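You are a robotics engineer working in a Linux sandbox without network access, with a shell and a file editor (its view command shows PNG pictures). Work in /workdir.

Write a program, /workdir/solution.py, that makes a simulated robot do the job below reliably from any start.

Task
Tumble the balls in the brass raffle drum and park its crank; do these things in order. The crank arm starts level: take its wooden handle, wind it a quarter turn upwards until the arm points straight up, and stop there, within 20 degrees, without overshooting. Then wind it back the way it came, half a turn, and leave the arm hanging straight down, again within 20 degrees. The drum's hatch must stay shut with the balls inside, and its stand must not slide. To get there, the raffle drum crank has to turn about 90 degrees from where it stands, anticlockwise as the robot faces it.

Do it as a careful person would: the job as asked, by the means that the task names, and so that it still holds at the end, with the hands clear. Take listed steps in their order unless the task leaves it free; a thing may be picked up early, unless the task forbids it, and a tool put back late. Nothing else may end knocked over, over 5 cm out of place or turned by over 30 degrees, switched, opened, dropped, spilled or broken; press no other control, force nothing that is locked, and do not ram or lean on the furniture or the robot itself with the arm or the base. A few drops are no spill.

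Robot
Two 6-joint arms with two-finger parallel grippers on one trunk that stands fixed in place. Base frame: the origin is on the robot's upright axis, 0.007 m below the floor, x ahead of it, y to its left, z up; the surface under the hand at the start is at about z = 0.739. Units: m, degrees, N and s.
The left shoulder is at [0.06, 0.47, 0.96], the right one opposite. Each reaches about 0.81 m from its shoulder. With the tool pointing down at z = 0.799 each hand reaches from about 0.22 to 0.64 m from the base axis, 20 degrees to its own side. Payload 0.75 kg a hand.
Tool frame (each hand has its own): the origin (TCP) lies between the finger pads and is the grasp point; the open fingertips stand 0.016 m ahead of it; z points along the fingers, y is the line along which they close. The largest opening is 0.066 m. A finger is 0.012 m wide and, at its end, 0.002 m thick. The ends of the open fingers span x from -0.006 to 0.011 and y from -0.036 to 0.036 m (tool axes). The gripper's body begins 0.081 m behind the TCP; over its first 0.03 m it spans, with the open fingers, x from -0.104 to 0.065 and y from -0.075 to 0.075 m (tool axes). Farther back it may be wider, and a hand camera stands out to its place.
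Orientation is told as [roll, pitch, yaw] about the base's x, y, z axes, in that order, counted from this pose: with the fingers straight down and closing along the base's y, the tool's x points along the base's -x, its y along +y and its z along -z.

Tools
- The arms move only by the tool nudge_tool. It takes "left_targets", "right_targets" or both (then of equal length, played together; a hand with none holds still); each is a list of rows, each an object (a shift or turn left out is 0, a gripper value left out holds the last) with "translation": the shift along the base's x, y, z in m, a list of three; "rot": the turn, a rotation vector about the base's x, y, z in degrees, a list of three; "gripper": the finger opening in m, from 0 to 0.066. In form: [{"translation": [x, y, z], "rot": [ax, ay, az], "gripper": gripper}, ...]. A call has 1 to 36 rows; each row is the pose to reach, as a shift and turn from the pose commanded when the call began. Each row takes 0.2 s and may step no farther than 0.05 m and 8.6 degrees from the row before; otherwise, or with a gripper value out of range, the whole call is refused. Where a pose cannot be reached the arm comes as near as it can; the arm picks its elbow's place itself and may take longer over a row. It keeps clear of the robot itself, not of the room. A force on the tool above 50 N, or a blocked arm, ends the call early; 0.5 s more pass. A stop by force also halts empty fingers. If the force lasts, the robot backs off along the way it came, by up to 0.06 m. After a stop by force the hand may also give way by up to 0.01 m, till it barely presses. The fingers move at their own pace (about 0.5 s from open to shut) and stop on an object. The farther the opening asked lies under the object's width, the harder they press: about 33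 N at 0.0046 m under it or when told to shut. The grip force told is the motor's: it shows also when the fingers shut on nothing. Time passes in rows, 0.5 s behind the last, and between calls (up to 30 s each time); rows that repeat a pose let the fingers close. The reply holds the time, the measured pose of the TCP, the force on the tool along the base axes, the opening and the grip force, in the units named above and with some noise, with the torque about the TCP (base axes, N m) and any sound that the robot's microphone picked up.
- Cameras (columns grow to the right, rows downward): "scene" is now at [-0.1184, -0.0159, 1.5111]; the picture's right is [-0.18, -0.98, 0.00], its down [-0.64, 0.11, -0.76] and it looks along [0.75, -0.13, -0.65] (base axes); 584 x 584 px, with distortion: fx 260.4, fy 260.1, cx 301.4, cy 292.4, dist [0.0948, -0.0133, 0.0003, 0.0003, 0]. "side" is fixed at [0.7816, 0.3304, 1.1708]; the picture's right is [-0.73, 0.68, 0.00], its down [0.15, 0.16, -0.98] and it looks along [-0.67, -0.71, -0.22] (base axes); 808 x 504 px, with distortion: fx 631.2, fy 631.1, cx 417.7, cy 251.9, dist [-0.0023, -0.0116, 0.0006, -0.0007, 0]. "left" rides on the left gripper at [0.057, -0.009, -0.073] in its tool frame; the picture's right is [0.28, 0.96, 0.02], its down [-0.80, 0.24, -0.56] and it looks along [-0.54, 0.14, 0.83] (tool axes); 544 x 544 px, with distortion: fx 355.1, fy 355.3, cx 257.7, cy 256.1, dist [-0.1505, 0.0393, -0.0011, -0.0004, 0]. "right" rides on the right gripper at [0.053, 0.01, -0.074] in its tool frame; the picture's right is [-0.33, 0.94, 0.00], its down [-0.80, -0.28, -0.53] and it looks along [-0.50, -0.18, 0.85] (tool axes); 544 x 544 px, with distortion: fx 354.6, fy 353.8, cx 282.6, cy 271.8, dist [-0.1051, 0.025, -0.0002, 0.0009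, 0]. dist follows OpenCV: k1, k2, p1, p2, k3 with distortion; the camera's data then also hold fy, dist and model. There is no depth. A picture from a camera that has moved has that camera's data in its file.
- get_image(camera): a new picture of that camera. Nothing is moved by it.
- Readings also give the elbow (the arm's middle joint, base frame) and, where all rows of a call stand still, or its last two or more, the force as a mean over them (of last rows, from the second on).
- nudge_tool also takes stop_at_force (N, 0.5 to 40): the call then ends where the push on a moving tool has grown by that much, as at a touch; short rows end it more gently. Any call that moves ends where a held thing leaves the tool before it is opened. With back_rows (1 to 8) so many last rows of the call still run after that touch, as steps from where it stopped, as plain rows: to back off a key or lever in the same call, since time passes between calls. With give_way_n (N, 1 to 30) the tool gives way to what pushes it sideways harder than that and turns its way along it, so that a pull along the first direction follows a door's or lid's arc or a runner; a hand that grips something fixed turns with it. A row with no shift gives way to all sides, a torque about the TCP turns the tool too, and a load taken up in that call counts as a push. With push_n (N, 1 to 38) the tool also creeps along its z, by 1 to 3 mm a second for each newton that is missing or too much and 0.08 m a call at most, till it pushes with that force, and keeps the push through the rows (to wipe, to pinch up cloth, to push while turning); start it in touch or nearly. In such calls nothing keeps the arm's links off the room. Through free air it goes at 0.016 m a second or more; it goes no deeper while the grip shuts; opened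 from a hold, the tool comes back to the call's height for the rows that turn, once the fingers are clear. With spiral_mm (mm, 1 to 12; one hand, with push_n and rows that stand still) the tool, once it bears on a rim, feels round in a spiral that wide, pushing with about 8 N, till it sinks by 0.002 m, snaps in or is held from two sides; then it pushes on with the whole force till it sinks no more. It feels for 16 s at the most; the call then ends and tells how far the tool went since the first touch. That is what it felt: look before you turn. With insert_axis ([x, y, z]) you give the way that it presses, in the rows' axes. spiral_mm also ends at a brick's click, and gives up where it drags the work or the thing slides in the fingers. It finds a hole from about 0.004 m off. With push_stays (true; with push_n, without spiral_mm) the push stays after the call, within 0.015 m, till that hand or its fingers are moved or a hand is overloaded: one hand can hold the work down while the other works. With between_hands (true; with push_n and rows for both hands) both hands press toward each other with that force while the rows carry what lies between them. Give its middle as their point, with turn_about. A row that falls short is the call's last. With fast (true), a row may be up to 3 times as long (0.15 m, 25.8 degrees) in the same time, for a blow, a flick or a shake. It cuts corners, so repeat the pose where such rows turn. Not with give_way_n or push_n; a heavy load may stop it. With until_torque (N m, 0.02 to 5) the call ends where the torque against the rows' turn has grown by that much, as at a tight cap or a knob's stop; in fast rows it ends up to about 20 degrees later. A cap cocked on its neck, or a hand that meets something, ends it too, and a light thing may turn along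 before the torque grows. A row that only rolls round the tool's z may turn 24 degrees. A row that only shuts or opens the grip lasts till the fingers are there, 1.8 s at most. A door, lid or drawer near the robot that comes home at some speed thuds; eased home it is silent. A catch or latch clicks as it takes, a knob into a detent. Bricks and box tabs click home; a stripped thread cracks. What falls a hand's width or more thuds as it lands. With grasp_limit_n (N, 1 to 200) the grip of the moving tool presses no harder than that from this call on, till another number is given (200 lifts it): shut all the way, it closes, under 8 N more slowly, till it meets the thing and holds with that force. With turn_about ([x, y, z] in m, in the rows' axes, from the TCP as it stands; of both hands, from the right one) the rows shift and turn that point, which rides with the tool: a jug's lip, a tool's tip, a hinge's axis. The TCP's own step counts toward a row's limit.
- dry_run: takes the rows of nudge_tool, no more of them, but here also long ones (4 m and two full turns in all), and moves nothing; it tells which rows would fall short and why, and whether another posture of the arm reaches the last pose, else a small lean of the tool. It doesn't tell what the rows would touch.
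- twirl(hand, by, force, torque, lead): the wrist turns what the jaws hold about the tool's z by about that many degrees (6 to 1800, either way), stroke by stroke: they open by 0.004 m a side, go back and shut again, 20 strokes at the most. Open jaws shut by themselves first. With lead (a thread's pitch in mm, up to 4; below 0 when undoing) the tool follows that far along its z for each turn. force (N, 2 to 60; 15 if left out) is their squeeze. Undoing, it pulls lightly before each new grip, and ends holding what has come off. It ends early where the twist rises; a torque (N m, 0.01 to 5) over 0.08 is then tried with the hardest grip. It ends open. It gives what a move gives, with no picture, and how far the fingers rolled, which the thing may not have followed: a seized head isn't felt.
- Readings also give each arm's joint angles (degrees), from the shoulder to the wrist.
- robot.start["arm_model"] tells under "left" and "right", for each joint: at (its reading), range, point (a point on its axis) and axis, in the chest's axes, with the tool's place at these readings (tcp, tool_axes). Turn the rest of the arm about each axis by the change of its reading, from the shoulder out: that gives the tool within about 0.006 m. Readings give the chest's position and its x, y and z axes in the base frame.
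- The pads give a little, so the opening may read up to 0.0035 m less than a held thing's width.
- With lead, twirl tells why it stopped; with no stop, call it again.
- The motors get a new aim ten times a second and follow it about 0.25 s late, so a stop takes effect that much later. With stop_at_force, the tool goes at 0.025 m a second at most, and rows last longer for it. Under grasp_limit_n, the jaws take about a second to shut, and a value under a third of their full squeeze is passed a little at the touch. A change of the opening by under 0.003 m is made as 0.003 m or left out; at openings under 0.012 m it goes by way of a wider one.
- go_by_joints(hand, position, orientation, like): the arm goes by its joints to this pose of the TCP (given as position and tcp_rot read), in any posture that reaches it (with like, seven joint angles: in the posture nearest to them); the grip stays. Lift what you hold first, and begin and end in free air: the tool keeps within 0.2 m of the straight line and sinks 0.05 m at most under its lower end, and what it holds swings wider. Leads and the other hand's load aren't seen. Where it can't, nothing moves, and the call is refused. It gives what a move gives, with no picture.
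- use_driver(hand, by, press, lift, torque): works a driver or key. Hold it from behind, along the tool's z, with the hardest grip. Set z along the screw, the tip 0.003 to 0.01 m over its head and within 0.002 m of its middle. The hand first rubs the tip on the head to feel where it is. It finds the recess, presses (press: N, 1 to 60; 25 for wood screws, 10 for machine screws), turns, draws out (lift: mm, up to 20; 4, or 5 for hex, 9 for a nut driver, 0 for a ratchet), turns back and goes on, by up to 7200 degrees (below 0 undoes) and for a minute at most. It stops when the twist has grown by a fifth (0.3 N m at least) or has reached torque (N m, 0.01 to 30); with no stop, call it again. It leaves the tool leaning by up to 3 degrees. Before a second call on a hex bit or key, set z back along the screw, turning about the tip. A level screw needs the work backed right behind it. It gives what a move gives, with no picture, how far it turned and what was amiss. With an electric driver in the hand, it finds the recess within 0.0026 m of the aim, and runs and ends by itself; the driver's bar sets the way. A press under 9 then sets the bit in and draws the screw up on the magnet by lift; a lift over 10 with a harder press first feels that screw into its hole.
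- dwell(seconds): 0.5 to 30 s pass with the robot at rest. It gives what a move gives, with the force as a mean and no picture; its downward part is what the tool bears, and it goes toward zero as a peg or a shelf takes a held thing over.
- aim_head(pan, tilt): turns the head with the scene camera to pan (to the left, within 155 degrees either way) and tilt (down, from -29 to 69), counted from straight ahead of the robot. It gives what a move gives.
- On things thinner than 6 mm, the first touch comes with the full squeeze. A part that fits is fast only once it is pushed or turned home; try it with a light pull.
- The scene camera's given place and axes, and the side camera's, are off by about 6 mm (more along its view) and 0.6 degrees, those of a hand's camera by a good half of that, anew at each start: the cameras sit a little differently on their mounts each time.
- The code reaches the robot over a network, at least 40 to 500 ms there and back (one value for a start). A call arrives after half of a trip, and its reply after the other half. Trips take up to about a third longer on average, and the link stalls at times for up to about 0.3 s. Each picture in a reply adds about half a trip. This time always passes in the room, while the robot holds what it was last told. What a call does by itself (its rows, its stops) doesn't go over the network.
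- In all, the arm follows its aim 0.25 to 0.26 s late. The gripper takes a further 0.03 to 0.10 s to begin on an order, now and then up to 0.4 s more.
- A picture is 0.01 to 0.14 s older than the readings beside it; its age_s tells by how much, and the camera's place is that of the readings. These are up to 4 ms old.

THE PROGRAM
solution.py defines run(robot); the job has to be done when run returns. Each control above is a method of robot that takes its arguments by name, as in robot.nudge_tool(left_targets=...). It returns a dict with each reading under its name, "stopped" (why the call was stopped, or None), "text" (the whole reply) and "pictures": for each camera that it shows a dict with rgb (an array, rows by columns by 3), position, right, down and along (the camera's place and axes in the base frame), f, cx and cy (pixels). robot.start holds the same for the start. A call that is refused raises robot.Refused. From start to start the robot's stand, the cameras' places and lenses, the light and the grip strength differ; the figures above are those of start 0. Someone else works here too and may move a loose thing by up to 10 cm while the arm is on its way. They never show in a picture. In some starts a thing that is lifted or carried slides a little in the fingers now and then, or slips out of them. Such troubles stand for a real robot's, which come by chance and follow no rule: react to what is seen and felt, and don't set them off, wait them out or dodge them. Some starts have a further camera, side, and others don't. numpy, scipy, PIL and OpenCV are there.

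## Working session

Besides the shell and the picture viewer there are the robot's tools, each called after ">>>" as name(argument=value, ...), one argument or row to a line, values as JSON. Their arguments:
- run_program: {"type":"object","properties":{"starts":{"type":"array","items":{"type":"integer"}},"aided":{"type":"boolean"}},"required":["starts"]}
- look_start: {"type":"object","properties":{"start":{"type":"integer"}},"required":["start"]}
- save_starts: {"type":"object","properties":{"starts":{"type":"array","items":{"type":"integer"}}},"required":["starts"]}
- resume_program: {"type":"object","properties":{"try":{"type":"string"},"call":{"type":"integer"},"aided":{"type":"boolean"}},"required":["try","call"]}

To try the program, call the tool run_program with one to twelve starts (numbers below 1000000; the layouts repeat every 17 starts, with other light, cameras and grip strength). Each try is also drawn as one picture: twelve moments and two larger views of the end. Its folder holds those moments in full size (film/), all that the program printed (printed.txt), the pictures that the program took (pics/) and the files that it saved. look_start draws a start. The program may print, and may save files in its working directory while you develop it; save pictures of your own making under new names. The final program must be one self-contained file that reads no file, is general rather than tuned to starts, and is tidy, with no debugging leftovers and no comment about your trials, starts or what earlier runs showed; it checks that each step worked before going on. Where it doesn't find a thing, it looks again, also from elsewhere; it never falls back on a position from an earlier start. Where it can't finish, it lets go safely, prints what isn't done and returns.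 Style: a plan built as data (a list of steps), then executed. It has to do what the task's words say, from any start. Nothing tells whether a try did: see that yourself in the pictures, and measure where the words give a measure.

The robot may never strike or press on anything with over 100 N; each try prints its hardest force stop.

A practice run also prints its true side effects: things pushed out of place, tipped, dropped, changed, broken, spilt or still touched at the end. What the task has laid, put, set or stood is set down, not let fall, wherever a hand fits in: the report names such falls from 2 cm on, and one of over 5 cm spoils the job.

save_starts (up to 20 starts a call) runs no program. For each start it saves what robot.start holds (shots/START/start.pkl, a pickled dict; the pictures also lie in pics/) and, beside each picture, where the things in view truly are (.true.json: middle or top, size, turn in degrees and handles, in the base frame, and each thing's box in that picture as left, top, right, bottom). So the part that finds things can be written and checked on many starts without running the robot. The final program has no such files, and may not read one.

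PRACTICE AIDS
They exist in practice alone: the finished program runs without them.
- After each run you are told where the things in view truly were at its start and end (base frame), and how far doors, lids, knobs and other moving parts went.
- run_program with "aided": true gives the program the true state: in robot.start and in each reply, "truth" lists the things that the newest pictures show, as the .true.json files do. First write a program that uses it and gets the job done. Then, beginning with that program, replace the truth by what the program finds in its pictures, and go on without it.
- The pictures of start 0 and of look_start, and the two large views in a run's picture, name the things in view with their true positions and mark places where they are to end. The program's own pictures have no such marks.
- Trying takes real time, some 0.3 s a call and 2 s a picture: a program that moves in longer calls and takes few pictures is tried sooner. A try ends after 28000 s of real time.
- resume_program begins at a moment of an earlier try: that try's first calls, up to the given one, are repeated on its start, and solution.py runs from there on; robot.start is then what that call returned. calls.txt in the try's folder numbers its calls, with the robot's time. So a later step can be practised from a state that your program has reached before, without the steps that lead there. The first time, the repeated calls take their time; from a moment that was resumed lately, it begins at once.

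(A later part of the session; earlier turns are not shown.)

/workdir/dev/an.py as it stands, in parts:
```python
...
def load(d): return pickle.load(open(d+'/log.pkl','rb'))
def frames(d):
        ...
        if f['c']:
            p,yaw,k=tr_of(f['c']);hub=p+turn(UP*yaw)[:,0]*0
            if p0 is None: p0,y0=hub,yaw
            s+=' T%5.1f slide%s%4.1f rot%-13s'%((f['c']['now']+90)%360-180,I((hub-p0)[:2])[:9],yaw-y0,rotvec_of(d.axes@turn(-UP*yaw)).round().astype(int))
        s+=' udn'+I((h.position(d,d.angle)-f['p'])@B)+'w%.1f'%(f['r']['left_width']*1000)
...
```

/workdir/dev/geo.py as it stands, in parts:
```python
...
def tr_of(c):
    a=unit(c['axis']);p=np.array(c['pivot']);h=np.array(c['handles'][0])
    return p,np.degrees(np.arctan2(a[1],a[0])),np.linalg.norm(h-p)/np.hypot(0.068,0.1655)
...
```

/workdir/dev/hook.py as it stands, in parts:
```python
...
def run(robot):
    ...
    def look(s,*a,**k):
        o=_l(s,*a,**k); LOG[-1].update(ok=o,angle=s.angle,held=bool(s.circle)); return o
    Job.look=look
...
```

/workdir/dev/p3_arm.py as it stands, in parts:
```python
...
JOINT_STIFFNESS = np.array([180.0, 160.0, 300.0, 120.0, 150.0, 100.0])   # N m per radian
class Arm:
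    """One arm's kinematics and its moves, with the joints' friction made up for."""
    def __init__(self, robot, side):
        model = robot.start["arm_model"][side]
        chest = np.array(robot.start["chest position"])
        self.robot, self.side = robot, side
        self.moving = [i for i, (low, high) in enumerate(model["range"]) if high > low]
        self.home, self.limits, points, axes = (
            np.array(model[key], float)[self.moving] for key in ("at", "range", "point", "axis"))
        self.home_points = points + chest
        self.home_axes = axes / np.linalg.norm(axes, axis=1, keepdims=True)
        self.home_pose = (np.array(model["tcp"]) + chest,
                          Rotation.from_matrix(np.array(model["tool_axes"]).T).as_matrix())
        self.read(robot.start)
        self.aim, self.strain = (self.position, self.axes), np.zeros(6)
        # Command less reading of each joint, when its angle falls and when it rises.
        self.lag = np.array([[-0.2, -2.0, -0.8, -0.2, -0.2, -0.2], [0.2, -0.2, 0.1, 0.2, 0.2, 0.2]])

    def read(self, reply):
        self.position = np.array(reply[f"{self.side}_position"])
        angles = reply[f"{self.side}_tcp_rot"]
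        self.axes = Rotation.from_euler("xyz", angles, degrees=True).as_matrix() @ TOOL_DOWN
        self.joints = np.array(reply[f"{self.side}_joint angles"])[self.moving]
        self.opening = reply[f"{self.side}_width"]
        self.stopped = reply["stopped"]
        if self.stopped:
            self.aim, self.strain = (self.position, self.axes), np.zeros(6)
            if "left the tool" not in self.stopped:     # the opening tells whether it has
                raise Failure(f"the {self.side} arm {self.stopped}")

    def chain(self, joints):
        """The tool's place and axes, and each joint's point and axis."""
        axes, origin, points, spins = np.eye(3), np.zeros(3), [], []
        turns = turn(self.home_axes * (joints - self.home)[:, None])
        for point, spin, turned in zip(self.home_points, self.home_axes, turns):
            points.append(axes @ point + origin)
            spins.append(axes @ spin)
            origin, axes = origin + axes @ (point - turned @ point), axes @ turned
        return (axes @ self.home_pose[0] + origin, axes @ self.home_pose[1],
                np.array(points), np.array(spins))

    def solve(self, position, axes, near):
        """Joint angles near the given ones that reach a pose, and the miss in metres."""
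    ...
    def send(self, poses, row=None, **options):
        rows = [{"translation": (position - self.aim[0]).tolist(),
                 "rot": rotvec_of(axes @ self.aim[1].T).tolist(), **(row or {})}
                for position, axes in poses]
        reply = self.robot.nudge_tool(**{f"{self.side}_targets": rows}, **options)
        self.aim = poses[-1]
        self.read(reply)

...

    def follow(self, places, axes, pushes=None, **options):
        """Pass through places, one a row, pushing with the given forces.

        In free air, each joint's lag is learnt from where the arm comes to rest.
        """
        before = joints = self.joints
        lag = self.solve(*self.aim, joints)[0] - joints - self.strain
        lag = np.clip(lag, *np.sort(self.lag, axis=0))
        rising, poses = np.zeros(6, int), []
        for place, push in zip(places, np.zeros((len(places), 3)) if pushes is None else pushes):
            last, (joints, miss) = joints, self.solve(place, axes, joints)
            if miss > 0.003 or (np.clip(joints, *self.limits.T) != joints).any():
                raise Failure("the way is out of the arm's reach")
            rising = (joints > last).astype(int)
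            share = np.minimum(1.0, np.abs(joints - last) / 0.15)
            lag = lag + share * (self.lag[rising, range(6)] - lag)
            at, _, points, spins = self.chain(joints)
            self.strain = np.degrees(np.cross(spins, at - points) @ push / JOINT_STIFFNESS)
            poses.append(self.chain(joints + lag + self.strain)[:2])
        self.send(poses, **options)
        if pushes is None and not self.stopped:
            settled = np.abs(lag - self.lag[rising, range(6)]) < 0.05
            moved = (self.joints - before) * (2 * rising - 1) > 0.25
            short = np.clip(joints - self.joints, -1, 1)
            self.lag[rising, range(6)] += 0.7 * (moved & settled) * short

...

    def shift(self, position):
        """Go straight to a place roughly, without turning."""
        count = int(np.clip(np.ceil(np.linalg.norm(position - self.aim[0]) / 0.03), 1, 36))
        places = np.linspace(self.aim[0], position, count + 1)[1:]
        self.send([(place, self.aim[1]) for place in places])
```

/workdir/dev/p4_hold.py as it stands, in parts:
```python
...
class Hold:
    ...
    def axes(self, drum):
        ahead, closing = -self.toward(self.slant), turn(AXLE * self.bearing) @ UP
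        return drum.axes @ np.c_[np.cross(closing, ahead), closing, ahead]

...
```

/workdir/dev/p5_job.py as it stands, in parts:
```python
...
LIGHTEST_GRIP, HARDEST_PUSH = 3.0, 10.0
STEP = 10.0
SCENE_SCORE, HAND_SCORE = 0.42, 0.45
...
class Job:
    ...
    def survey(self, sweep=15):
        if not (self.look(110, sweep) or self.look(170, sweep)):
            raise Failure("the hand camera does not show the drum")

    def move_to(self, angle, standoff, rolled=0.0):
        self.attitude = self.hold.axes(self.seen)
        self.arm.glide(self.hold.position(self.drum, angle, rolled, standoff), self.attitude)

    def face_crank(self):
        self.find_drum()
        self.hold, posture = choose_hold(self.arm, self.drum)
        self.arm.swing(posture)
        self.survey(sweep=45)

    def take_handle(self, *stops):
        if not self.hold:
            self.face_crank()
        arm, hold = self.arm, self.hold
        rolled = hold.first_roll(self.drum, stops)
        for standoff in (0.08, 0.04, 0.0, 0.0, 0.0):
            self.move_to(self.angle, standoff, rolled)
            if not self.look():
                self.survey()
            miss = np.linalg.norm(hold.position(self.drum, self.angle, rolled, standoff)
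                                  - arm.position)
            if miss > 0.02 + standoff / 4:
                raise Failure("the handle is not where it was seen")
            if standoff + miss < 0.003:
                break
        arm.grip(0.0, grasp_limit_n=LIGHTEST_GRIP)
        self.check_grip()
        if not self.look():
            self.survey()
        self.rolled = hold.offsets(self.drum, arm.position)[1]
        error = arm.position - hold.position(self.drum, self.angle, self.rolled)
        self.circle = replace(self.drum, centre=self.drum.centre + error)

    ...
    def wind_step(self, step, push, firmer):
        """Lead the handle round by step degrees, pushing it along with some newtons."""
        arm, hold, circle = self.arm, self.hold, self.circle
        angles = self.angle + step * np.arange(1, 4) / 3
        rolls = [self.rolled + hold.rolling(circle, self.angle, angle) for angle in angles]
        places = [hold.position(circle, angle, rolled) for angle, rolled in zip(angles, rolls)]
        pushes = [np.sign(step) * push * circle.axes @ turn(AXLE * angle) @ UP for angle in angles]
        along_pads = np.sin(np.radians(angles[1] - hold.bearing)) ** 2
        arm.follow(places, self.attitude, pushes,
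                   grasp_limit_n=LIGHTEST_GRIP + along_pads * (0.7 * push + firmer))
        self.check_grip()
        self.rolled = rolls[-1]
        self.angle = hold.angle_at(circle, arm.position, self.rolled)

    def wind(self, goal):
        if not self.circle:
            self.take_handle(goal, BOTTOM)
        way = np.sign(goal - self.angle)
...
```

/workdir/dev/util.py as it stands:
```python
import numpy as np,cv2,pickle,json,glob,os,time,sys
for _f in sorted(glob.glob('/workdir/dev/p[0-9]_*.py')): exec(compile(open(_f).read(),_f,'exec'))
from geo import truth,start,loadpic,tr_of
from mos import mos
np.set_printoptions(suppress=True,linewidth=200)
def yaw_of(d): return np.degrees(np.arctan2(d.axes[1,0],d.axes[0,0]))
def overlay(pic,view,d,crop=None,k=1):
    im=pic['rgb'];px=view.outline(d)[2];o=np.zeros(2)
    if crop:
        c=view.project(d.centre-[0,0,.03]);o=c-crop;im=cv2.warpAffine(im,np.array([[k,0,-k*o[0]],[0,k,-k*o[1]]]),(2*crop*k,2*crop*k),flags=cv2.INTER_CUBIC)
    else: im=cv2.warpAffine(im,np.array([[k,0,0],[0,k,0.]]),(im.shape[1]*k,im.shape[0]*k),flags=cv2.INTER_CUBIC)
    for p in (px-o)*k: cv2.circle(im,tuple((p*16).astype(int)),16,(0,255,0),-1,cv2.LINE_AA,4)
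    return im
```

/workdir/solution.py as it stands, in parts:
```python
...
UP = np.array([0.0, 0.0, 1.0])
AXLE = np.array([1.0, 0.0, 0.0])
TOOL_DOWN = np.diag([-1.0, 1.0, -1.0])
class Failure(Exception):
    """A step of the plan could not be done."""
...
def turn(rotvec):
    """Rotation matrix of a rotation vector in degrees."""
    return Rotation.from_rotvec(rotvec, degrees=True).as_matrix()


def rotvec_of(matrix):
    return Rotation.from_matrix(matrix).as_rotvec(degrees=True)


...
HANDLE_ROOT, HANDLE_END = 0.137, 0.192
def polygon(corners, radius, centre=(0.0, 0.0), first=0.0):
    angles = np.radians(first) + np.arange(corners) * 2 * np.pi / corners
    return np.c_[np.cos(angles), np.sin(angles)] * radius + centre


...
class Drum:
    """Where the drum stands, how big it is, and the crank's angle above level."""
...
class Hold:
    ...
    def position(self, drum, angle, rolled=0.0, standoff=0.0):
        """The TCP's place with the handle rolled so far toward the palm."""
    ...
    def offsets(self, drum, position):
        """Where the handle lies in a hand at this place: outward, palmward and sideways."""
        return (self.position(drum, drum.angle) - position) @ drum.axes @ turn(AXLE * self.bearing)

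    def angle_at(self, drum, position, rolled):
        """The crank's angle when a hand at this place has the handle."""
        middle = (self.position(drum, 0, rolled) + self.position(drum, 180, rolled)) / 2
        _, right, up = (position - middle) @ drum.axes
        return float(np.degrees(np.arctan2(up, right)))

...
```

```bash
cd /workdir/dev; export OMP_NUM_THREADS=1; cat > lagt.py <<'E'
from an import *
class Rb: pass
st,L=load(sys.argv[1]);r=Rb();r.start=st;arm=Arm(r,'left');q=None;ang=0
F=lambda v,f='%5.1f':''.join(f%x for x in v)
for e in L:
    if e['kind']=='track': ang=e.get('angle',0)
    if 'reply' in e and 'left_position' in e['reply']:
        q0=arm.joints;rep=e['reply'];arm.read(dict(rep,stopped=None))
    if e['kind']=='follow':
        c=arm.solve(*e['aim'],arm.joints)[0];w=arm.solve(e['want'],e['axes'],arm.joints)[0]
        print('%4.0f'%ang,'dq',F((arm.joints-q0)[:3]),' lag',F(c-arm.joints,'%6.2f'),' short',F((w-arm.joints)[:3]),' F%.1f'%e['push'],F(rep['left_ft_force'],'%4.0f'),'S' if rep['stopped'] else '')
E
python lagt.py ../runs/008_start16
```

```text
  -1 dq   7.5  6.9-10.0  lag   0.30 -0.20 -0.92  0.66  0.30  0.26  short   0.1  0.0 -0.1  F0.0  -14   5   5 
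  -1 dq   4.9  3.9 -5.7  lag   0.20 -0.34 -1.22 -0.30  0.52  0.79  short  -0.1 -0.1 -0.3  F0.0  -14   8   6 
   0 dq   3.7  4.4 -8.0  lag   0.11 -0.35 -0.82 -0.11 -0.16  0.11  short  -0.1 -0.1  0.3  F0.0  -16   9   4 
  -0 dq  -0.1 -0.8 -0.1  lag  -0.07 -3.16 -0.56  0.63 -0.25 -0.50  short   0.0 -0.6  0.1  F2.5    4  -2 -11 
   4 dq  -0.1 -0.3 -0.1  lag  -0.00 -3.58 -1.13  0.68  0.03 -0.57  short   0.1 -0.8  0.1  F3.5   -2   0 -12 
   6 dq  -0.1 -0.6 -0.4  lag   0.05 -3.58 -0.94  1.02  0.16 -0.59  short   0.2 -0.5  0.4  F4.9   -4   4 -11 
  15 dq  -0.1 -0.5 -0.9  lag  -0.23 -3.55 -1.06  0.25 -0.00  0.04  short   0.1 -0.5  0.3  F4.8   -6   3 -12 
  22 dq  -0.1 -0.4 -1.1  lag  -0.48 -3.34 -1.20  0.21  0.06 -0.00  short  -0.0 -0.3  0.2  F5.1   -3   0 -12 
  29 dq  -0.4  0.0 -1.6  lag  -0.45 -3.13 -1.14 -0.14  0.40  0.58  short   0.1 -0.4  0.2  F5.1   -6   3 -10 
  39 dq  -0.3  0.0 -2.2  lag  -0.57 -1.18 -1.17 -0.25  0.08  0.23  short   0.0 -0.1  0.1  F4.7  -16   4  -1 
  50 dq  -0.4  0.6 -3.0  lag  -0.64 -0.77 -1.14 -0.19 -0.05  0.23  short  -0.0  0.1  0.1  F4.0  -20   7   2 
  61 dq  -0.5  1.2 -3.3  lag  -0.61 -0.51 -1.28 -0.87 -0.38  1.07  short  -0.1  0.1 -0.2  F3.2  -21   7   3 
  72 dq  -0.6  1.8 -4.1  lag  -0.49 -0.44 -0.96  0.31 -0.05 -0.16  short   0.0 -0.0  0.1  F2.6  -22   7   3 
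  80 dq  -0.5  1.9 -3.4  lag   0.07  0.02 -0.05 -0.03 -0.05  0.05  short   0.1 -0.1  0.1  F2.4    5  -2   1 S
  89 dq   0.1  0.0 -0.3  lag  -0.05 -0.22 -0.97  0.38 -0.59 -0.36  short  -0.1  0.1 -0.1  F0.0  -15   6  -3 
  89 dq   0.5 -2.1  4.3  lag   0.41 -1.81  0.30  0.40 -0.14 -0.15  short  -0.0  0.1  0.1  F2.5   24  -8  -8 
  79 dq   0.5 -1.6  3.6  lag   0.40 -1.96  0.66  0.65 -0.15 -0.48  short   0.0 -0.1  0.4  F2.0   25  -8  -9 
  70 dq   0.3 -1.4  3.0  lag   0.56 -1.82  0.88  0.74 -0.13 -0.40  short   0.2 -0.0  0.6  F1.8   24  -8  -8 
  63 dq   0.4 -0.8  2.4  lag   0.48 -1.46  0.55  0.37 -0.29 -0.64  short   0.2  0.2  0.3  F1.9   20  -8  -8 
  57 dq   0.4 -0.6  2.0  lag   0.40 -1.20  0.38  0.22 -0.43 -0.38  short   0.1  0.4  0.1  F2.4   22  -7  -7 
  50 dq   0.2 -0.3  1.2  lag   0.47 -0.81  0.78  1.00 -0.53 -1.35  short   0.1  0.5  0.4  F2.8   19  -7  -5 
  46 dq   0.4  0.0  1.7  lag   0.27  0.13  0.06 -0.47 -0.38  0.15  short  -0.1  0.5 -0.4  F3.8   10  -4  -2 
  37 dq   0.2  0.0  1.3  lag   0.21  1.30  0.11  0.48 -0.47 -0.46  short  -0.1  0.9 -0.3  F3.5    8  -3   4 
  31 dq   0.2  0.1  1.0  lag   0.12  1.63 -0.02 -0.03 -0.51 -0.13  short  -0.1  1.1 -0.5  F4.0    7  -4   5 
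  27 dq   0.1  0.4  0.5  lag   0.09  1.66  0.13  0.23 -0.33 -0.14  short  -0.1  0.9 -0.4  F5.1    5  -2   5 
  21 dq   0.0  0.9  0.5  lag   0.05  1.56  0.05  0.11 -0.06 -0.31  short  -0.1  0.6 -0.5  F5.4    4  -3   6 
  13 dq   0.0  1.0  0.2  lag  -0.09  1.67 -0.14 -0.24 -0.10 -0.09  short  -0.1  0.7 -0.7  F5.6    5  -3   6 
   6 dq   0.0  1.4 -0.4  lag  -0.35  1.55 -1.10  0.08 -0.07 -0.01  short  -0.1  0.6 -0.7  F5.8  -14   5   8 
  -2 dq  -0.2  1.3 -0.6  lag  -0.38  1.67 -1.24  0.14  0.02  0.22  short  -0.0  0.7 -0.7  F5.8  -17   5   8 
  -8 dq   0.0  1.4 -0.8  lag  -0.65  1.72 -1.47 -0.58 -0.16  0.67  short  -0.2  0.7 -0.9  F6.3  -16   5   8 
 -15 dq  -0.3  1.5 -1.2  lag  -0.67  1.78 -1.65 -0.44 -0.15  0.58  short  -0.1  0.8 -1.0  F6.5  -18   5   7 
 -22 dq  -0.4  2.0 -1.9  lag  -0.64  1.41 -1.45 -0.31 -0.01  0.67  short  -0.0  0.5 -0.8  F6.9  -19   4   7 
 -30 dq  -0.3  1.8 -1.9  lag  -0.80  1.50 -1.94 -0.40 -0.01  0.71  short  -0.1  0.8 -1.2  F6.8  -19   5   7 
 -37 dq  -0.6  1.8 -2.7  lag  -0.66  1.48 -1.75  0.12  0.19  0.35  short   0.1  0.9 -1.0  F6.9  -22   7   7 
 -45 dq  -0.4  1.6 -2.1  lag  -0.69  1.50 -2.29 -0.96  0.32  1.34  short   0.2  1.1 -1.4  F6.9  -23   9   6 
 -52 dq  -0.5  1.7 -2.8  lag  -0.63  1.31 -2.09 -0.77  0.39  1.40  short   0.3  1.1 -1.1  F7.3  -18   6   7 
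 -61 dq  -0.6  1.7 -3.4  lag  -0.52  1.39 -2.25 -0.33  0.41  1.09  short   0.5  1.5 -1.2  F7.1  -24   9   6 
 -69 dq  -0.5  2.2 -4.3  lag  -0.51  1.10 -1.98 -0.47  0.09  1.34  short   0.5  1.4 -0.9  F7.0  -24  10   6 
 -81 dq  -0.5  2.2 -4.4  lag  -0.44  1.06 -2.47 -0.94  0.17  1.64  short   0.5  1.7 -1.3  F6.0  -24  10   6 
 -92 dq  -0.1  0.0 -0.3  lag  -0.32 -0.23 -1.48 -2.08 -0.51  2.26  short  -0.1  0.1 -0.6  F0.0   -2  -1  -2 
 -92 dq  -6.8 -8.9 15.8  lag  -0.13 -1.01 -0.69 -0.85 -0.12  0.53  short   0.1  1.0 -0.8  F0.0   21  -6 -11 
 -92 dq  -5.7-23.0 27.3  lag  -0.23 -0.57  0.45  0.27 -0.36 -1.23  short  -0.1  0.7  0.9  F0.0   15  -5  -8 
 -57 dq   2.1 21.1-28.6  lag   0.30  1.61 -1.84 -0.97  0.54  0.38  short   0.2  1.9 -0.9  F0.0  -19   5   6 
 -57 dq   4.9  4.9 -7.5  lag   0.31  1.38 -1.50 -0.37  0.60  0.38  short   0.1  1.0  0.1  F0.0  -20   8   7 
 -57 dq   4.1  4.5 -6.8  lag   0.13  1.65 -2.09 -1.00  0.38  1.16  short  -0.2  0.6 -0.6  F0.0  -21   9   8 
 -57 dq   0.0  0.0  1.8  lag   0.12  1.25 -1.02 -0.89  0.01  0.67  short  -0.0 -0.0 -1.2  F0.0    8  -4   2 
 -57 dq  -0.1  0.0 -1.1  lag  -0.02  1.26 -1.95 -0.78  0.11  0.76  short   0.0  0.0 -0.0  F0.0  -19   5   4 
 -58 dq  -0.2  2.7 -4.7  lag  -0.55  1.75 -2.13 -1.01  0.52  1.14  short  -0.1  0.1 -0.2  F2.5  -24   7   8 
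 -67 dq  -0.3  2.8 -4.7  lag  -0.65  1.85 -2.94 -2.29  0.21  2.15  short  -0.2  0.3 -1.0  F2.2  -24   7   9 
 -75 dq  -0.3  2.6 -5.2  lag  -0.71  2.06 -3.41 -1.86 -0.02  2.07  short  -0.3  0.6 -1.4  F2.1  -27   5   9 
 -82 dq  -0.1  1.7 -3.5  lag  -0.81  1.73 -2.77 -1.31 -0.00  1.33  short  -0.3  0.4 -0.7  F2.4  -28   6   9 
 -87 dq   0.0 -0.6  1.5  lag  -0.09  0.22 -1.83 -2.50  0.54  2.08  short   0.0  0.5 -1.3  F0.0   23  -8  -2 
 -87 dq  -6.3 -9.1 17.3  lag  -0.07 -1.25 -0.62 -0.63 -0.21  0.21  short   0.1 -0.5 -0.1  F0.0   24  -6 -10 
 -87 dq  -5.9-24.4 30.3  lag   0.02 -0.71 -0.13 -0.51 -0.06 -0.63  short   0.1  0.4  0.5  F0.0   17  -4  -8 
```

```bash
cd /workdir/dev; export OMP_NUM_THREADS=1; cat > lagt2.py <<'E'
from an import *
import matplotlib; matplotlib.use('Agg'); import matplotlib.pyplot as plt
E
python -c "import matplotlib" 2>&1 | tail -1
cat > lagt2.py <<'E'
from an import *
class Rb: pass
def rows(d):
    st,L=load(d);r=Rb();r.start=st;arm=Arm(r,'left');o=[]
    for e in L:
        if 'reply' in e and 'left_position' in e['reply']:
            q0=arm.joints;rep=e['reply'];arm.read(dict(rep,stopped=None))
        if e['kind']=='follow':
            c=arm.solve(*e['aim'],arm.joints)[0];at,_,P,S=arm.chain(arm.joints)
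            tau=-(np.cross(S,at-P)@rep['left_ft_force']+S@rep['left_torque'])
            o.append((c-arm.joints,tau,bool(rep['stopped']),arm.joints,arm.joints-q0,e))
    return arm,o
if __name__=='__main__':
  F=lambda v,f='%5.1f':''.join(f%x for x in v)
  arm,o=rows(sys.argv[1])
  for i,(l,t,s,q,dq,e) in enumerate(o):
    off=l-np.degrees(t/JOINT_STIFFNESS)
    if i<int(sys.argv[2]) or i%3==0: print('%2d'%i,'tau',F(t),' off',F(off,'%6.2f'),' mm',F(1000*(arm.chain(q+off)[0]-arm.chain(q)[0]),'%4.0f'),'S' if s else '')
E
python lagt2.py ../runs/008_start16 22; python lagt2.py ../runs/008_start11 0
```

```text
ModuleNotFoundError: No module named 'matplotlib'
 0 tau  -1.4  2.1 -2.3  0.9  1.5  0.2  off   0.75 -0.93 -0.48  0.23 -0.26  0.17  mm   -0  -8  13 
 1 tau  -0.5  2.6 -1.9  0.7  1.2  0.2  off   0.36 -1.28 -0.86 -0.62  0.05  0.68  mm    2  -6  18 
 2 tau  -0.7  1.7 -2.7  0.5  1.0 -0.1  off   0.34 -0.96 -0.31 -0.34 -0.55  0.14  mm   -1  -6  14 
 3 tau  -0.3 -6.6 -3.1  0.4 -1.0 -0.1  off   0.03 -0.78  0.04  0.44  0.13 -0.43  mm    1  -0   9 
 4 tau  -0.8 -8.2 -5.6  0.8 -1.3 -0.2  off   0.24 -0.66 -0.06  0.29  0.53 -0.49  mm    1  -1   7 
 5 tau   0.4 -7.4 -5.6  0.8 -1.1 -0.1  off  -0.08 -0.93  0.13  0.64  0.56 -0.51  mm    2   2   9 
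 6 tau  -0.6 -7.9 -6.3  1.0 -0.8 -0.1  off  -0.03 -0.71  0.14 -0.22  0.31  0.12  mm    0   1   6 
 7 tau  -0.9 -7.8 -5.4  0.9 -0.7 -0.1  off  -0.18 -0.56 -0.16 -0.20  0.32  0.06  mm    2   2   7 
 8 tau  -1.0 -6.6 -5.7  0.9 -0.2 -0.2  off  -0.12 -0.76 -0.05 -0.56  0.48  0.69  mm    2   2   7 
 9 tau  -3.3 -0.8 -3.9  0.7  1.6 -0.1  off   0.49 -0.89 -0.43 -0.57 -0.52  0.31  mm   -3  -7  13 
10 tau  -3.2  0.9 -3.8  0.6  2.2 -0.1  off   0.38 -1.08 -0.41 -0.48 -0.87  0.31  mm   -3  -7  16 
11 tau  -2.8  1.8 -3.1  0.5  1.9 -0.1  off   0.27 -1.15 -0.68 -1.12 -1.09  1.11  mm   -3  -6  18 
12 tau  -3.3  1.9 -3.0  0.4  2.4 -0.1  off   0.56 -1.13 -0.38  0.10 -0.95 -0.10  mm   -5  -9  17 
13 tau   0.4  0.4  1.2 -0.1 -0.3  0.1  off  -0.07 -0.14 -0.28  0.01  0.07 -0.00  mm    1   1   4 S
14 tau  -1.1 -2.2 -4.2  0.7  1.1 -0.1  off   0.31  0.57 -0.17  0.05 -1.01 -0.33  mm   -4  -6  -5 
15 tau   3.1 -5.0  1.6 -0.1 -2.3  0.2  off  -0.57 -0.01 -0.00  0.47  0.73 -0.25  mm    5   8   0 
16 tau   3.3 -5.4  1.8 -0.1 -2.3  0.2  off  -0.64 -0.02  0.32  0.72  0.74 -0.62  mm    5   9  -2 
17 tau   3.5 -4.5  2.2 -0.3 -2.2  0.2  off  -0.56 -0.20  0.46  0.89  0.70 -0.50  mm    4   8  -1 
18 tau   2.7 -4.7  1.4 -0.4 -2.2  0.0  off  -0.38  0.22  0.28  0.54  0.56 -0.64  mm    3   6  -5 
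19 tau   3.2 -3.8  2.3 -0.4 -2.0  0.1  off  -0.61  0.16 -0.06  0.43  0.34 -0.44  mm    5   7  -1 
20 tau   2.8 -2.6  2.7 -0.5 -2.0  0.1  off  -0.43  0.11  0.28  1.24  0.25 -1.42  mm    3   5  -2 
21 tau   1.4 -0.8  1.8 -0.5 -0.9 -0.0  off  -0.17  0.44 -0.29 -0.25 -0.03  0.17  mm    2   1  -3 
24 tau   0.7  3.5  3.3 -0.4  0.1  0.2  off  -0.14  0.40 -0.50  0.45 -0.35 -0.23  mm    2  -0   0 
27 tau  -1.9  3.5 -1.2  0.5  1.0  0.1  off   0.26  0.31 -0.88 -0.16 -0.45 -0.07  mm    1  -5   4 
30 tau  -3.2  2.3 -2.6  0.7  1.1 -0.0  off   0.36  0.97 -1.16 -0.78 -0.57  0.60  mm   -1  -7  -2 
33 tau  -3.2  1.7 -3.4  0.9  1.7 -0.0  off   0.36  0.89 -1.10 -0.31 -0.45  0.35  mm   -0  -6  -2 
36 tau  -2.8  0.7 -4.0  1.0  2.0  0.0  off   0.38  1.13 -1.49 -0.81 -0.37  1.07  mm   -0  -7  -3 
39 tau  -1.0 -1.8 -1.3  0.3 -0.3  0.0  off  -0.01  0.43 -1.24 -2.23 -0.40  2.23  mm    1  -3   1 
42 tau  -1.9  1.7 -2.6  0.9  2.7 -0.0  off   0.91  0.99 -1.34 -1.38 -0.47  0.40  mm   -3 -11  -4 
45 tau   0.9  2.3  2.7 -0.6 -1.0  0.1  off  -0.18  0.42 -1.54 -0.61  0.40  0.60  mm    6   1   4 
48 tau  -3.9  2.8 -1.7  0.6  3.2  0.1  off   0.59  0.83 -2.62 -2.57 -1.02  2.10  mm   -1 -10   5 
51 tau   2.3  1.8  3.8 -1.0 -2.3 -0.0  off  -0.82 -0.41 -2.56 -2.00  1.41  2.11  mm   16  10  19 
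 0 tau  -1.6  2.0 -2.1  1.0  1.5  0.1  off   0.52 -0.82 -0.79 -0.36 -0.46  0.15  mm   -1  -7  15 
 3 tau   0.2 -6.6 -4.8  0.9 -1.4  0.1  off  -0.26 -0.74 -0.13 -0.21  0.35 -0.00  mm    2   3   8 
 6 tau  -0.6 -8.6 -5.7  1.0 -1.5 -0.1  off   0.09  0.23  0.88  0.19  0.78 -0.63  mm   -1   1 -11 
 9 tau  -2.1  0.8 -3.6  0.8  1.8 -0.1  off   0.64 -0.61  0.22 -0.41 -0.35 -0.06  mm   -6  -7   6 
12 tau   2.7 -2.6  2.6 -0.6 -2.3  0.1  off  -0.44 -1.65  0.97  0.25  0.47 -0.25  mm   -1   8  12 
15 tau   2.3 -2.2  3.5 -0.8 -1.9  0.1  off  -0.39 -1.42  0.50  1.03  0.61 -0.67  mm    1   7  13 
18 tau   1.2 -1.8  3.9 -0.8 -1.3  0.1  off  -0.42 -1.12 -0.02  0.23  0.31  0.10  mm    2   5  12 
21 tau   0.3  4.2  3.8 -0.6  0.7  0.1  off  -0.12 -0.40 -0.02  0.68 -0.33 -0.28  mm    1   2   7 
24 tau  -1.7  3.5 -1.2  0.6  1.2  0.1  off   0.26 -0.15 -0.57 -0.14 -0.53 -0.18  mm   -1  -4   7 
27 tau  -2.8  2.8 -2.3  0.9  1.4 -0.0  off   0.59 -0.11 -0.28 -0.04 -0.58 -0.08  mm   -3  -7   5 
30 tau  -2.9  2.4 -2.4  1.1  1.6  0.2  off   0.67 -0.13 -0.88 -0.44 -0.34  0.33  mm   -2  -9   9 
33 tau  -1.8  0.3 -3.3  0.9  2.1  0.0  off   0.25  0.15 -1.05 -0.53 -0.97  1.03  mm   -1  -6   8 
36 tau   2.2 -5.2  0.5 -0.7 -3.0 -0.0  off  -0.77  0.12  0.22  0.10  1.24 -0.10  mm    4  11  -6 
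```

```bash
cd /workdir/dev; export OMP_NUM_THREADS=1; cat > lagt2.py <<'E'
from an import *
class Rb: pass
def rows(d):
    st,L=load(d);r=Rb();r.start=st;arm=Arm(r,'left');o=[]
    for e in L:
        if 'reply' in e and 'left_position' in e['reply']:
            q0=arm.joints;rep=e['reply'];arm.read(dict(rep,stopped=None));mis=arm.chain(arm.joints)[0]-arm.position
            arm.joints=arm.solve(arm.position,arm.axes,arm.joints)[0]
        if e['kind']=='follow':
            c=arm.solve(*e['aim'],arm.joints)[0];at,_,P,S=arm.chain(arm.joints)
            tau=-(np.cross(S,at-.2*arm.axes[:,2]-P)@rep['left_ft_force'])
            o.append((c-arm.joints,tau,bool(rep['stopped']),arm.joints,arm.joints-q0,mis))
    return arm,o
if __name__=='__main__':
  F=lambda v,f='%5.1f':''.join(f%x for x in v)
  arm,o=rows(sys.argv[1])
  for i,(l,t,s,q,dq,e) in enumerate(o):
    if s or i<int(sys.argv[2]) or i%3==0: print('%2d'%i,'tau',F(t[:3]),' lag',F(l,'%6.2f'),' dq',F(dq[:3]),' mis',F(1000*e,'%4.0f'),'S' if s else '')
E
python lagt2.py ../runs/008_start16 22; python lagt2.py ../runs/008_start11 0
```

```text
 0 tau   0.4  2.2 -2.2  lag   0.26 -0.22 -0.89  0.70  0.31  0.23  dq   7.5  6.9-10.0  mis    0   0   0 
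 1 tau   1.0  2.6 -2.0  lag   0.17 -0.34 -1.20 -0.27  0.43  0.84  dq   4.9  3.9 -5.7  mis   -0   0   0 
 2 tau   0.7  2.0 -2.4  lag   0.05 -0.31 -0.90 -0.22 -0.11  0.21  dq   3.7  4.4 -7.9  mis    1   1  -0 
 3 tau  -0.4 -5.3 -1.8  lag  -0.11 -3.18 -0.56  0.56 -0.23 -0.42  dq  -0.1 -0.8 -0.1  mis    0   0   0 
 4 tau  -0.5 -5.9 -3.3  lag  -0.09 -3.62 -1.08  0.66  0.00 -0.51  dq  -0.1 -0.3 -0.1  mis    0   1   0 
 5 tau   0.8 -5.4 -3.6  lag  -0.01 -3.53 -0.93  0.82  0.05 -0.44  dq  -0.1 -0.7 -0.4  mis   -0   0  -1 
 6 tau   0.1 -5.6 -4.0  lag  -0.28 -3.60 -1.00  0.33  0.03 -0.10  dq  -0.1 -0.4 -1.0  mis    0   1   0 
 7 tau  -0.3 -5.7 -3.4  lag  -0.44 -3.40 -1.17  0.40  0.04 -0.19  dq  -0.2 -0.4 -1.1  mis   -0  -0   1 
 8 tau  -0.1 -4.5 -3.6  lag  -0.45 -3.09 -1.17 -0.21  0.41  0.58  dq  -0.4 -0.1 -1.5  mis    0  -0  -0 
 9 tau  -1.3  0.4 -2.7  lag  -0.56 -1.23 -1.09 -0.05  0.16  0.11  dq  -0.3  0.1 -2.3  mis   -0   0   0 
10 tau  -0.7  2.0 -2.6  lag  -0.63 -0.81 -1.13 -0.21 -0.03  0.31  dq  -0.4  0.6 -2.9  mis   -0  -0   0 
11 tau  -0.7  2.9 -2.1  lag  -0.64 -0.56 -1.19 -0.73 -0.37  0.96  dq  -0.5  1.2 -3.4  mis   -0   0   0 
12 tau  -0.9  3.0 -1.9  lag  -0.48 -0.43 -1.06  0.19 -0.12 -0.05  dq  -0.6  1.7 -3.9  mis    0  -0   1 
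13 tau   0.1  0.0  0.8  lag   0.00  0.00  0.00  0.00  0.00  0.00  dq  -0.4  1.9 -3.6  mis    0   1  -0 S
14 tau   0.1 -0.6 -2.6  lag  -0.02 -0.25 -0.91  0.53 -0.52 -0.47  dq  -0.0  0.0 -0.3  mis   -0  -0  -0 
15 tau   0.9 -5.6  1.0  lag   0.41 -1.83  0.29  0.24 -0.23 -0.05  dq   0.5 -2.1  4.4  mis   -0  -0   0 
16 tau   1.1 -6.0  1.2  lag   0.42 -1.93  0.67  0.78 -0.10 -0.48  dq   0.5 -1.6  3.6  mis    0  -0  -0 
17 tau   1.3 -5.2  1.5  lag   0.47 -1.80  0.83  0.67 -0.19 -0.37  dq   0.4 -1.4  3.1  mis    0   1   0 
18 tau   0.5 -4.9  1.2  lag   0.44 -1.43  0.61  0.41 -0.29 -0.59  dq   0.4 -0.8  2.3  mis    0   1  -1 
19 tau   1.0 -4.4  1.8  lag   0.40 -1.15  0.39  0.08 -0.37 -0.28  dq   0.4 -0.6  2.1  mis   -0   0  -1 
20 tau   0.6 -3.2  2.1  lag   0.43 -0.82  0.88  1.15 -0.57 -1.49  dq   0.2 -0.2  1.1  mis   -0   0  -0 
21 tau   0.1 -1.3  1.4  lag   0.28  0.13  0.06 -0.36 -0.45  0.02  dq   0.4 -0.0  1.8  mis   -0  -0   0 
24 tau   0.1  2.4  2.2  lag   0.06  1.62  0.10  0.07 -0.39 -0.05  dq   0.1  0.5  0.6  mis    0   0   1 
27 tau  -0.7  3.5 -1.1  lag  -0.37  1.60 -1.07  0.16 -0.15 -0.15  dq  -0.0  1.3 -0.4  mis   -0   0  -0 
30 tau  -1.5  2.7 -2.1  lag  -0.71  1.74 -1.58 -0.39 -0.17  0.47  dq  -0.3  1.5 -1.3  mis    0   0   0 
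33 tau  -0.9  2.0 -3.0  lag  -0.64  1.47 -1.77  0.01  0.21  0.48  dq  -0.7  1.8 -2.6  mis   -0  -0   0 
36 tau  -0.2  1.3 -3.4  lag  -0.50  1.37 -2.28 -0.39  0.44  1.06  dq  -0.6  1.7 -3.4  mis    0  -0   0 
39 tau  -0.9 -1.3 -0.8  lag  -0.38 -0.17 -1.53 -2.30 -0.59  2.41  dq  -0.0 -0.0 -0.2  mis    0   0  -1 
42 tau   0.8  2.2 -2.2  lag   0.31  1.64 -1.79 -0.90  0.56  0.36  dq   2.0 21.1-28.7  mis   -0   0  -1 
45 tau  -0.4  1.5  1.9  lag   0.09  1.19 -0.95 -0.70  0.04  0.48  dq   0.0  0.1  1.7  mis    0   0   1 
48 tau  -0.7  3.2 -1.3  lag  -0.65  1.91 -3.03 -2.42  0.16  2.36  dq  -0.3  2.7 -4.6  mis   -0  -0  -0 
51 tau  -0.2  0.4  2.5  lag  -0.13  0.21 -1.81 -2.50  0.56  2.15  dq   0.0 -0.5  1.4  mis    0   1   0 
 0 tau   0.3  1.6 -2.5  lag   0.04 -0.11 -1.14  0.13  0.10  0.12  dq   7.0  2.5 -2.0  mis   -0  -0  -0 
 3 tau   0.5 -4.9 -3.1  lag  -0.18 -3.05 -1.04  0.43 -0.22 -0.09  dq  -0.3 -0.6 -1.1  mis    0   0  -0 
 5 tau   0.3  0.7  0.5  lag   0.00  0.00  0.00  0.00  0.00  0.00  dq  -0.1 -0.1 -1.4  mis    0  -0   0 S
 6 tau  -0.3 -6.4 -3.5  lag  -0.03 -2.86 -0.16  0.80  0.17 -0.79  dq  -0.3 -0.1 -3.2  mis   -0  -0   0 
 9 tau   0.3  1.5 -2.9  lag  -0.03 -0.29 -0.45  0.04  0.23 -0.11  dq  -0.4  2.6 -6.0  mis   -0  -0  -0 
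12 tau  -0.1 -2.9  2.3  lag   0.41 -2.58  1.50  0.03 -0.41 -0.18  dq   0.3 -2.5  5.5  mis    0   0  -0 
15 tau  -0.2 -2.4  3.2  lag   0.35 -2.17  1.15  0.62 -0.05 -0.59  dq   0.2 -1.2  3.3  mis    0   0  -0 
18 tau  -0.9 -1.9  3.8  lag   0.01 -1.78  0.76 -0.14 -0.21  0.15  dq   0.1 -0.1  2.1  mis   -0  -0   0 
21 tau  -0.2  3.1  2.6  lag  -0.03  1.15  0.68  0.40 -0.07 -0.21  dq  -0.1  0.5  0.3  mis    0  -0  -0 
23 tau   0.0  0.2  0.9  lag   0.00  0.00  0.00  0.00  0.00  0.00  dq   0.1  1.4  0.2  mis   -0  -0  -1 S
24 tau  -0.3  3.1 -1.6  lag  -0.23  1.12 -0.70  0.39 -0.10 -0.37  dq  -0.1  1.3 -0.8  mis   -0  -0  -1 
27 tau  -0.9  2.5 -2.6  lag  -0.26  0.94 -0.72  0.50 -0.13 -0.25  dq  -0.2  2.2 -2.3  mis   -0  -0  -0 
30 tau  -0.7  2.0 -2.8  lag  -0.27  0.79 -1.36  0.17  0.30  0.36  dq  -0.2  2.3 -3.4  mis    0   0  -0 
33 tau   0.8  0.1 -3.6  lag  -0.27  0.26 -1.57 -0.14 -0.15  1.02  dq  -0.3  3.2 -6.3  mis   -1  -1  -1 
36 tau  -0.4 -3.8  1.9  lag  -0.11 -1.70  0.26 -0.18  0.02 -0.18  dq  -6.6-11.5 23.4  mis    0   0   0 
```

```bash
cd /workdir/dev; export OMP_NUM_THREADS=1
python - <<'E'
s=open('p3_arm.py').read()
a=s.index("        self.read(robot.start)");b=s.index("    def chain")
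s=s[:a]+'''        # Command less reading of each joint, when its angle falls and when it rises.
        self.lag = np.array([[-0.2, -2.4, -0.9, -0.2, -0.2, -0.2], [0.2, -0.2, 0.1, 0.2, 0.2, 0.2]])
        self.driven = np.zeros((2, 6), bool)
        self.read(robot.start)
        self.aim, self.strain = (self.position, self.axes), np.zeros(6)

    def read(self, reply):
        self.position = np.array(reply[f"{self.side}_position"])
        angles = reply[f"{self.side}_tcp_rot"]
        self.axes = Rotation.from_euler("xyz", angles, degrees=True).as_matrix() @ TOOL_DOWN
        self.joints = np.array(reply[f"{self.side}_joint angles"])[self.moving]
        self.opening = reply[f"{self.side}_width"]
        self.stopped = reply["stopped"]
        if self.stopped:        # a stop leaves the joints slack, midway between their lags
            self.aim = self.chain(self.joints + self.lag.mean(axis=0))[:2]
            self.strain = np.zeros(6)
            if "left the tool" not in self.stopped:     # the opening tells whether it has
                raise Failure(f"the {self.side} arm {self.stopped}")

'''+s[b:]
a=s.index("    def follow");b=s.index("    def shift")
s=s[:a]+'''    def follow(self, places, axes, pushes, **options):
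        """Pass through places, one a row, pushing with the given forces."""
        before = joints = self.joints
        lag = self.solve(*self.aim, joints)[0] - joints - self.strain
        lag, poses = np.clip(lag, *np.sort(self.lag, axis=0)), []
        for place, push in zip(places, pushes):
            last, (joints, miss) = joints, self.solve(place, axes, joints)
            if miss > 0.003 or (np.clip(joints, *self.limits.T) != joints).any():
                raise Failure("the way is out of the arm's reach")
            share = np.minimum(1.0, np.abs(joints - last) / 0.15)
            lag = lag + share * (np.where(joints < last, *self.lag) - lag)
            at, _, points, spins = self.chain(joints)
            self.strain = np.degrees(np.cross(spins, at - points) @ push / JOINT_STIFFNESS)
            poses.append(self.chain(joints + lag + self.strain)[:2])
        self.driven = (np.abs(self.lag - lag) < 0.1) & (np.outer((-1, 1), joints - before) > 0.25)
        self.send(poses, **options)

    def learn(self, position, axes):
        """Mend the lags of the joints just driven, given where the hand ought to be."""
        if not self.stopped:
            short = self.solve(position, axes, self.joints)[0] - self.joints
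            self.lag += 0.6 * self.driven * np.clip(short, -1.5, 1.5)

    def glide(self, position, axes):
        """Go straight through free air to a pose turned much like the present one."""
        way = position - self.position
        count = int(np.clip(np.ceil(np.linalg.norm(way) / 0.01), 3, 36))
        places = position - np.outer(np.linspace(1, 0, count + 1)[1:] ** 1.4, way)
        self.follow(places, axes, np.zeros((count, 3)))
        self.learn(position, axes)

'''+s[b:]
open('p3_arm.py','w').write(s)

s=open('p5_job.py').read()
s=s.replace('''        self.survey(sweep=45)

    def take_handle(self, *stops):
        if not self.hold:
            self.face_crank()
''','''        self.survey(sweep=45)

    def gauge_friction(self):
        """Go round a small loop in free air before the handle, to learn the joints' lags."""
        self.move_to(self.angle, 0.08)
        middle = self.arm.position
        for right, up in polygon(8, 0.018):
            self.arm.glide(middle + self.drum.axes @ (0, right, up), self.attitude)

    def take_handle(self, *stops):
        if not self.hold:
            self.face_crank()
        self.gauge_friction()
''')
s=s.replace("(0.08, 0.04, 0.0, 0.0, 0.0)","(0.07, 0.035, 0.0, 0.0, 0.0)")
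s=s.replace('''        self.angle = hold.angle_at(circle, arm.position, self.rolled)

''','''        self.angle = hold.angle_at(circle, arm.position, self.rolled)
        astray = hold.position(circle, self.angle, self.rolled) - arm.position
        arm.learn(arm.position + astray - np.clip(astray, -0.0007, 0.0007), self.attitude)

''')
s=s.replace("STEP = 10.0","STEP = 8.0")
open('p5_job.py','w').write(s)

s=open('hook.py').read()
s=s.replace("held=bool(s.circle))","held=bool(s.circle),hub=s.drum.place(AXLE*HANDLE_ROOT))")
open('hook.py','w').write(s)
s=open('an.py').read()
s=s.replace("hub=p+turn(UP*yaw)[:,0]*0","hub=p+turn(UP*yaw)[:,0]*.137*k")
s=s.replace("""rot%-13s'%((f['c']['now']+90)%360-180,I((hub-p0)[:2])[:9],yaw-y0,rotvec_of(d.axes@turn(-UP*yaw)).round().astype(int))""","""'%((f['c']['now']+90)%360-180,I((hub-p0)[:2])[:9],yaw-y0)
        if 'hub' in f:
            if not f['held']: h0=f['hub']
            s+='vis'+I(f['hub']-h0)[:13]""")
open('an.py','w').write(s)
E
cat > sm.py <<'E'
from an import *
for d in sys.argv[1:]:
    F=list(frames(d));st,L=load(d);h=F[0]['hold']
    s='%s b%d/%d scene%s sc%.2f bad%d'%(d.split('/')[-1],h.bearing,h.slant,[round(float(e['score']),2) for e in L if e['kind']=='scene'],min(f['score'] for f in F),sum(not f['ok'] for f in F))
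    H=[f for f in F if f['held']];vis=[]
    for f in F:
        if not f['held']: h0=f['hub']
        vis.append(np.linalg.norm((f['hub']-h0)[:2]))
    if F[0]['c']:
        T=[f for f in F if f['c']];P=np.array([tr_of(f['c'])[0] for f in T]);Y=np.array([tr_of(f['c'])[1] for f in T]);sl=np.linalg.norm(P-P[0],axis=1)*1000
        A=np.array([(f['c']['now']+90)%360-180 for f in T])
        s+=' slide max%.0f end%.0f yaw%.1f top%.0f end%.0f verr%.1f ferr%.1f'%(sl.max(),sl[-1],np.abs(Y-Y[0]).max(),A.max(),A[-1],np.abs(A-[f['fit']['angle'] for f in T]).max(),np.abs(A-[f['angle'] for f in T]).max())
    ro=[f['hold'].offsets(Drum(**f['fit']),f['p'])[1]*1000 for f in H if f['ok']]
    s+=' vis%.0f roll%.0f..%.0f push%.1f n%d stops%d'%(max(vis)*1000,min(ro),max(ro),max(f['fo']['push'] for f in H if f['fo']),len(H),sum(bool(f['r']['stopped']) for f in H))
    print(s)
E
cat p?_*.py hook.py > ../solution.py
```

```text
(no output)
```

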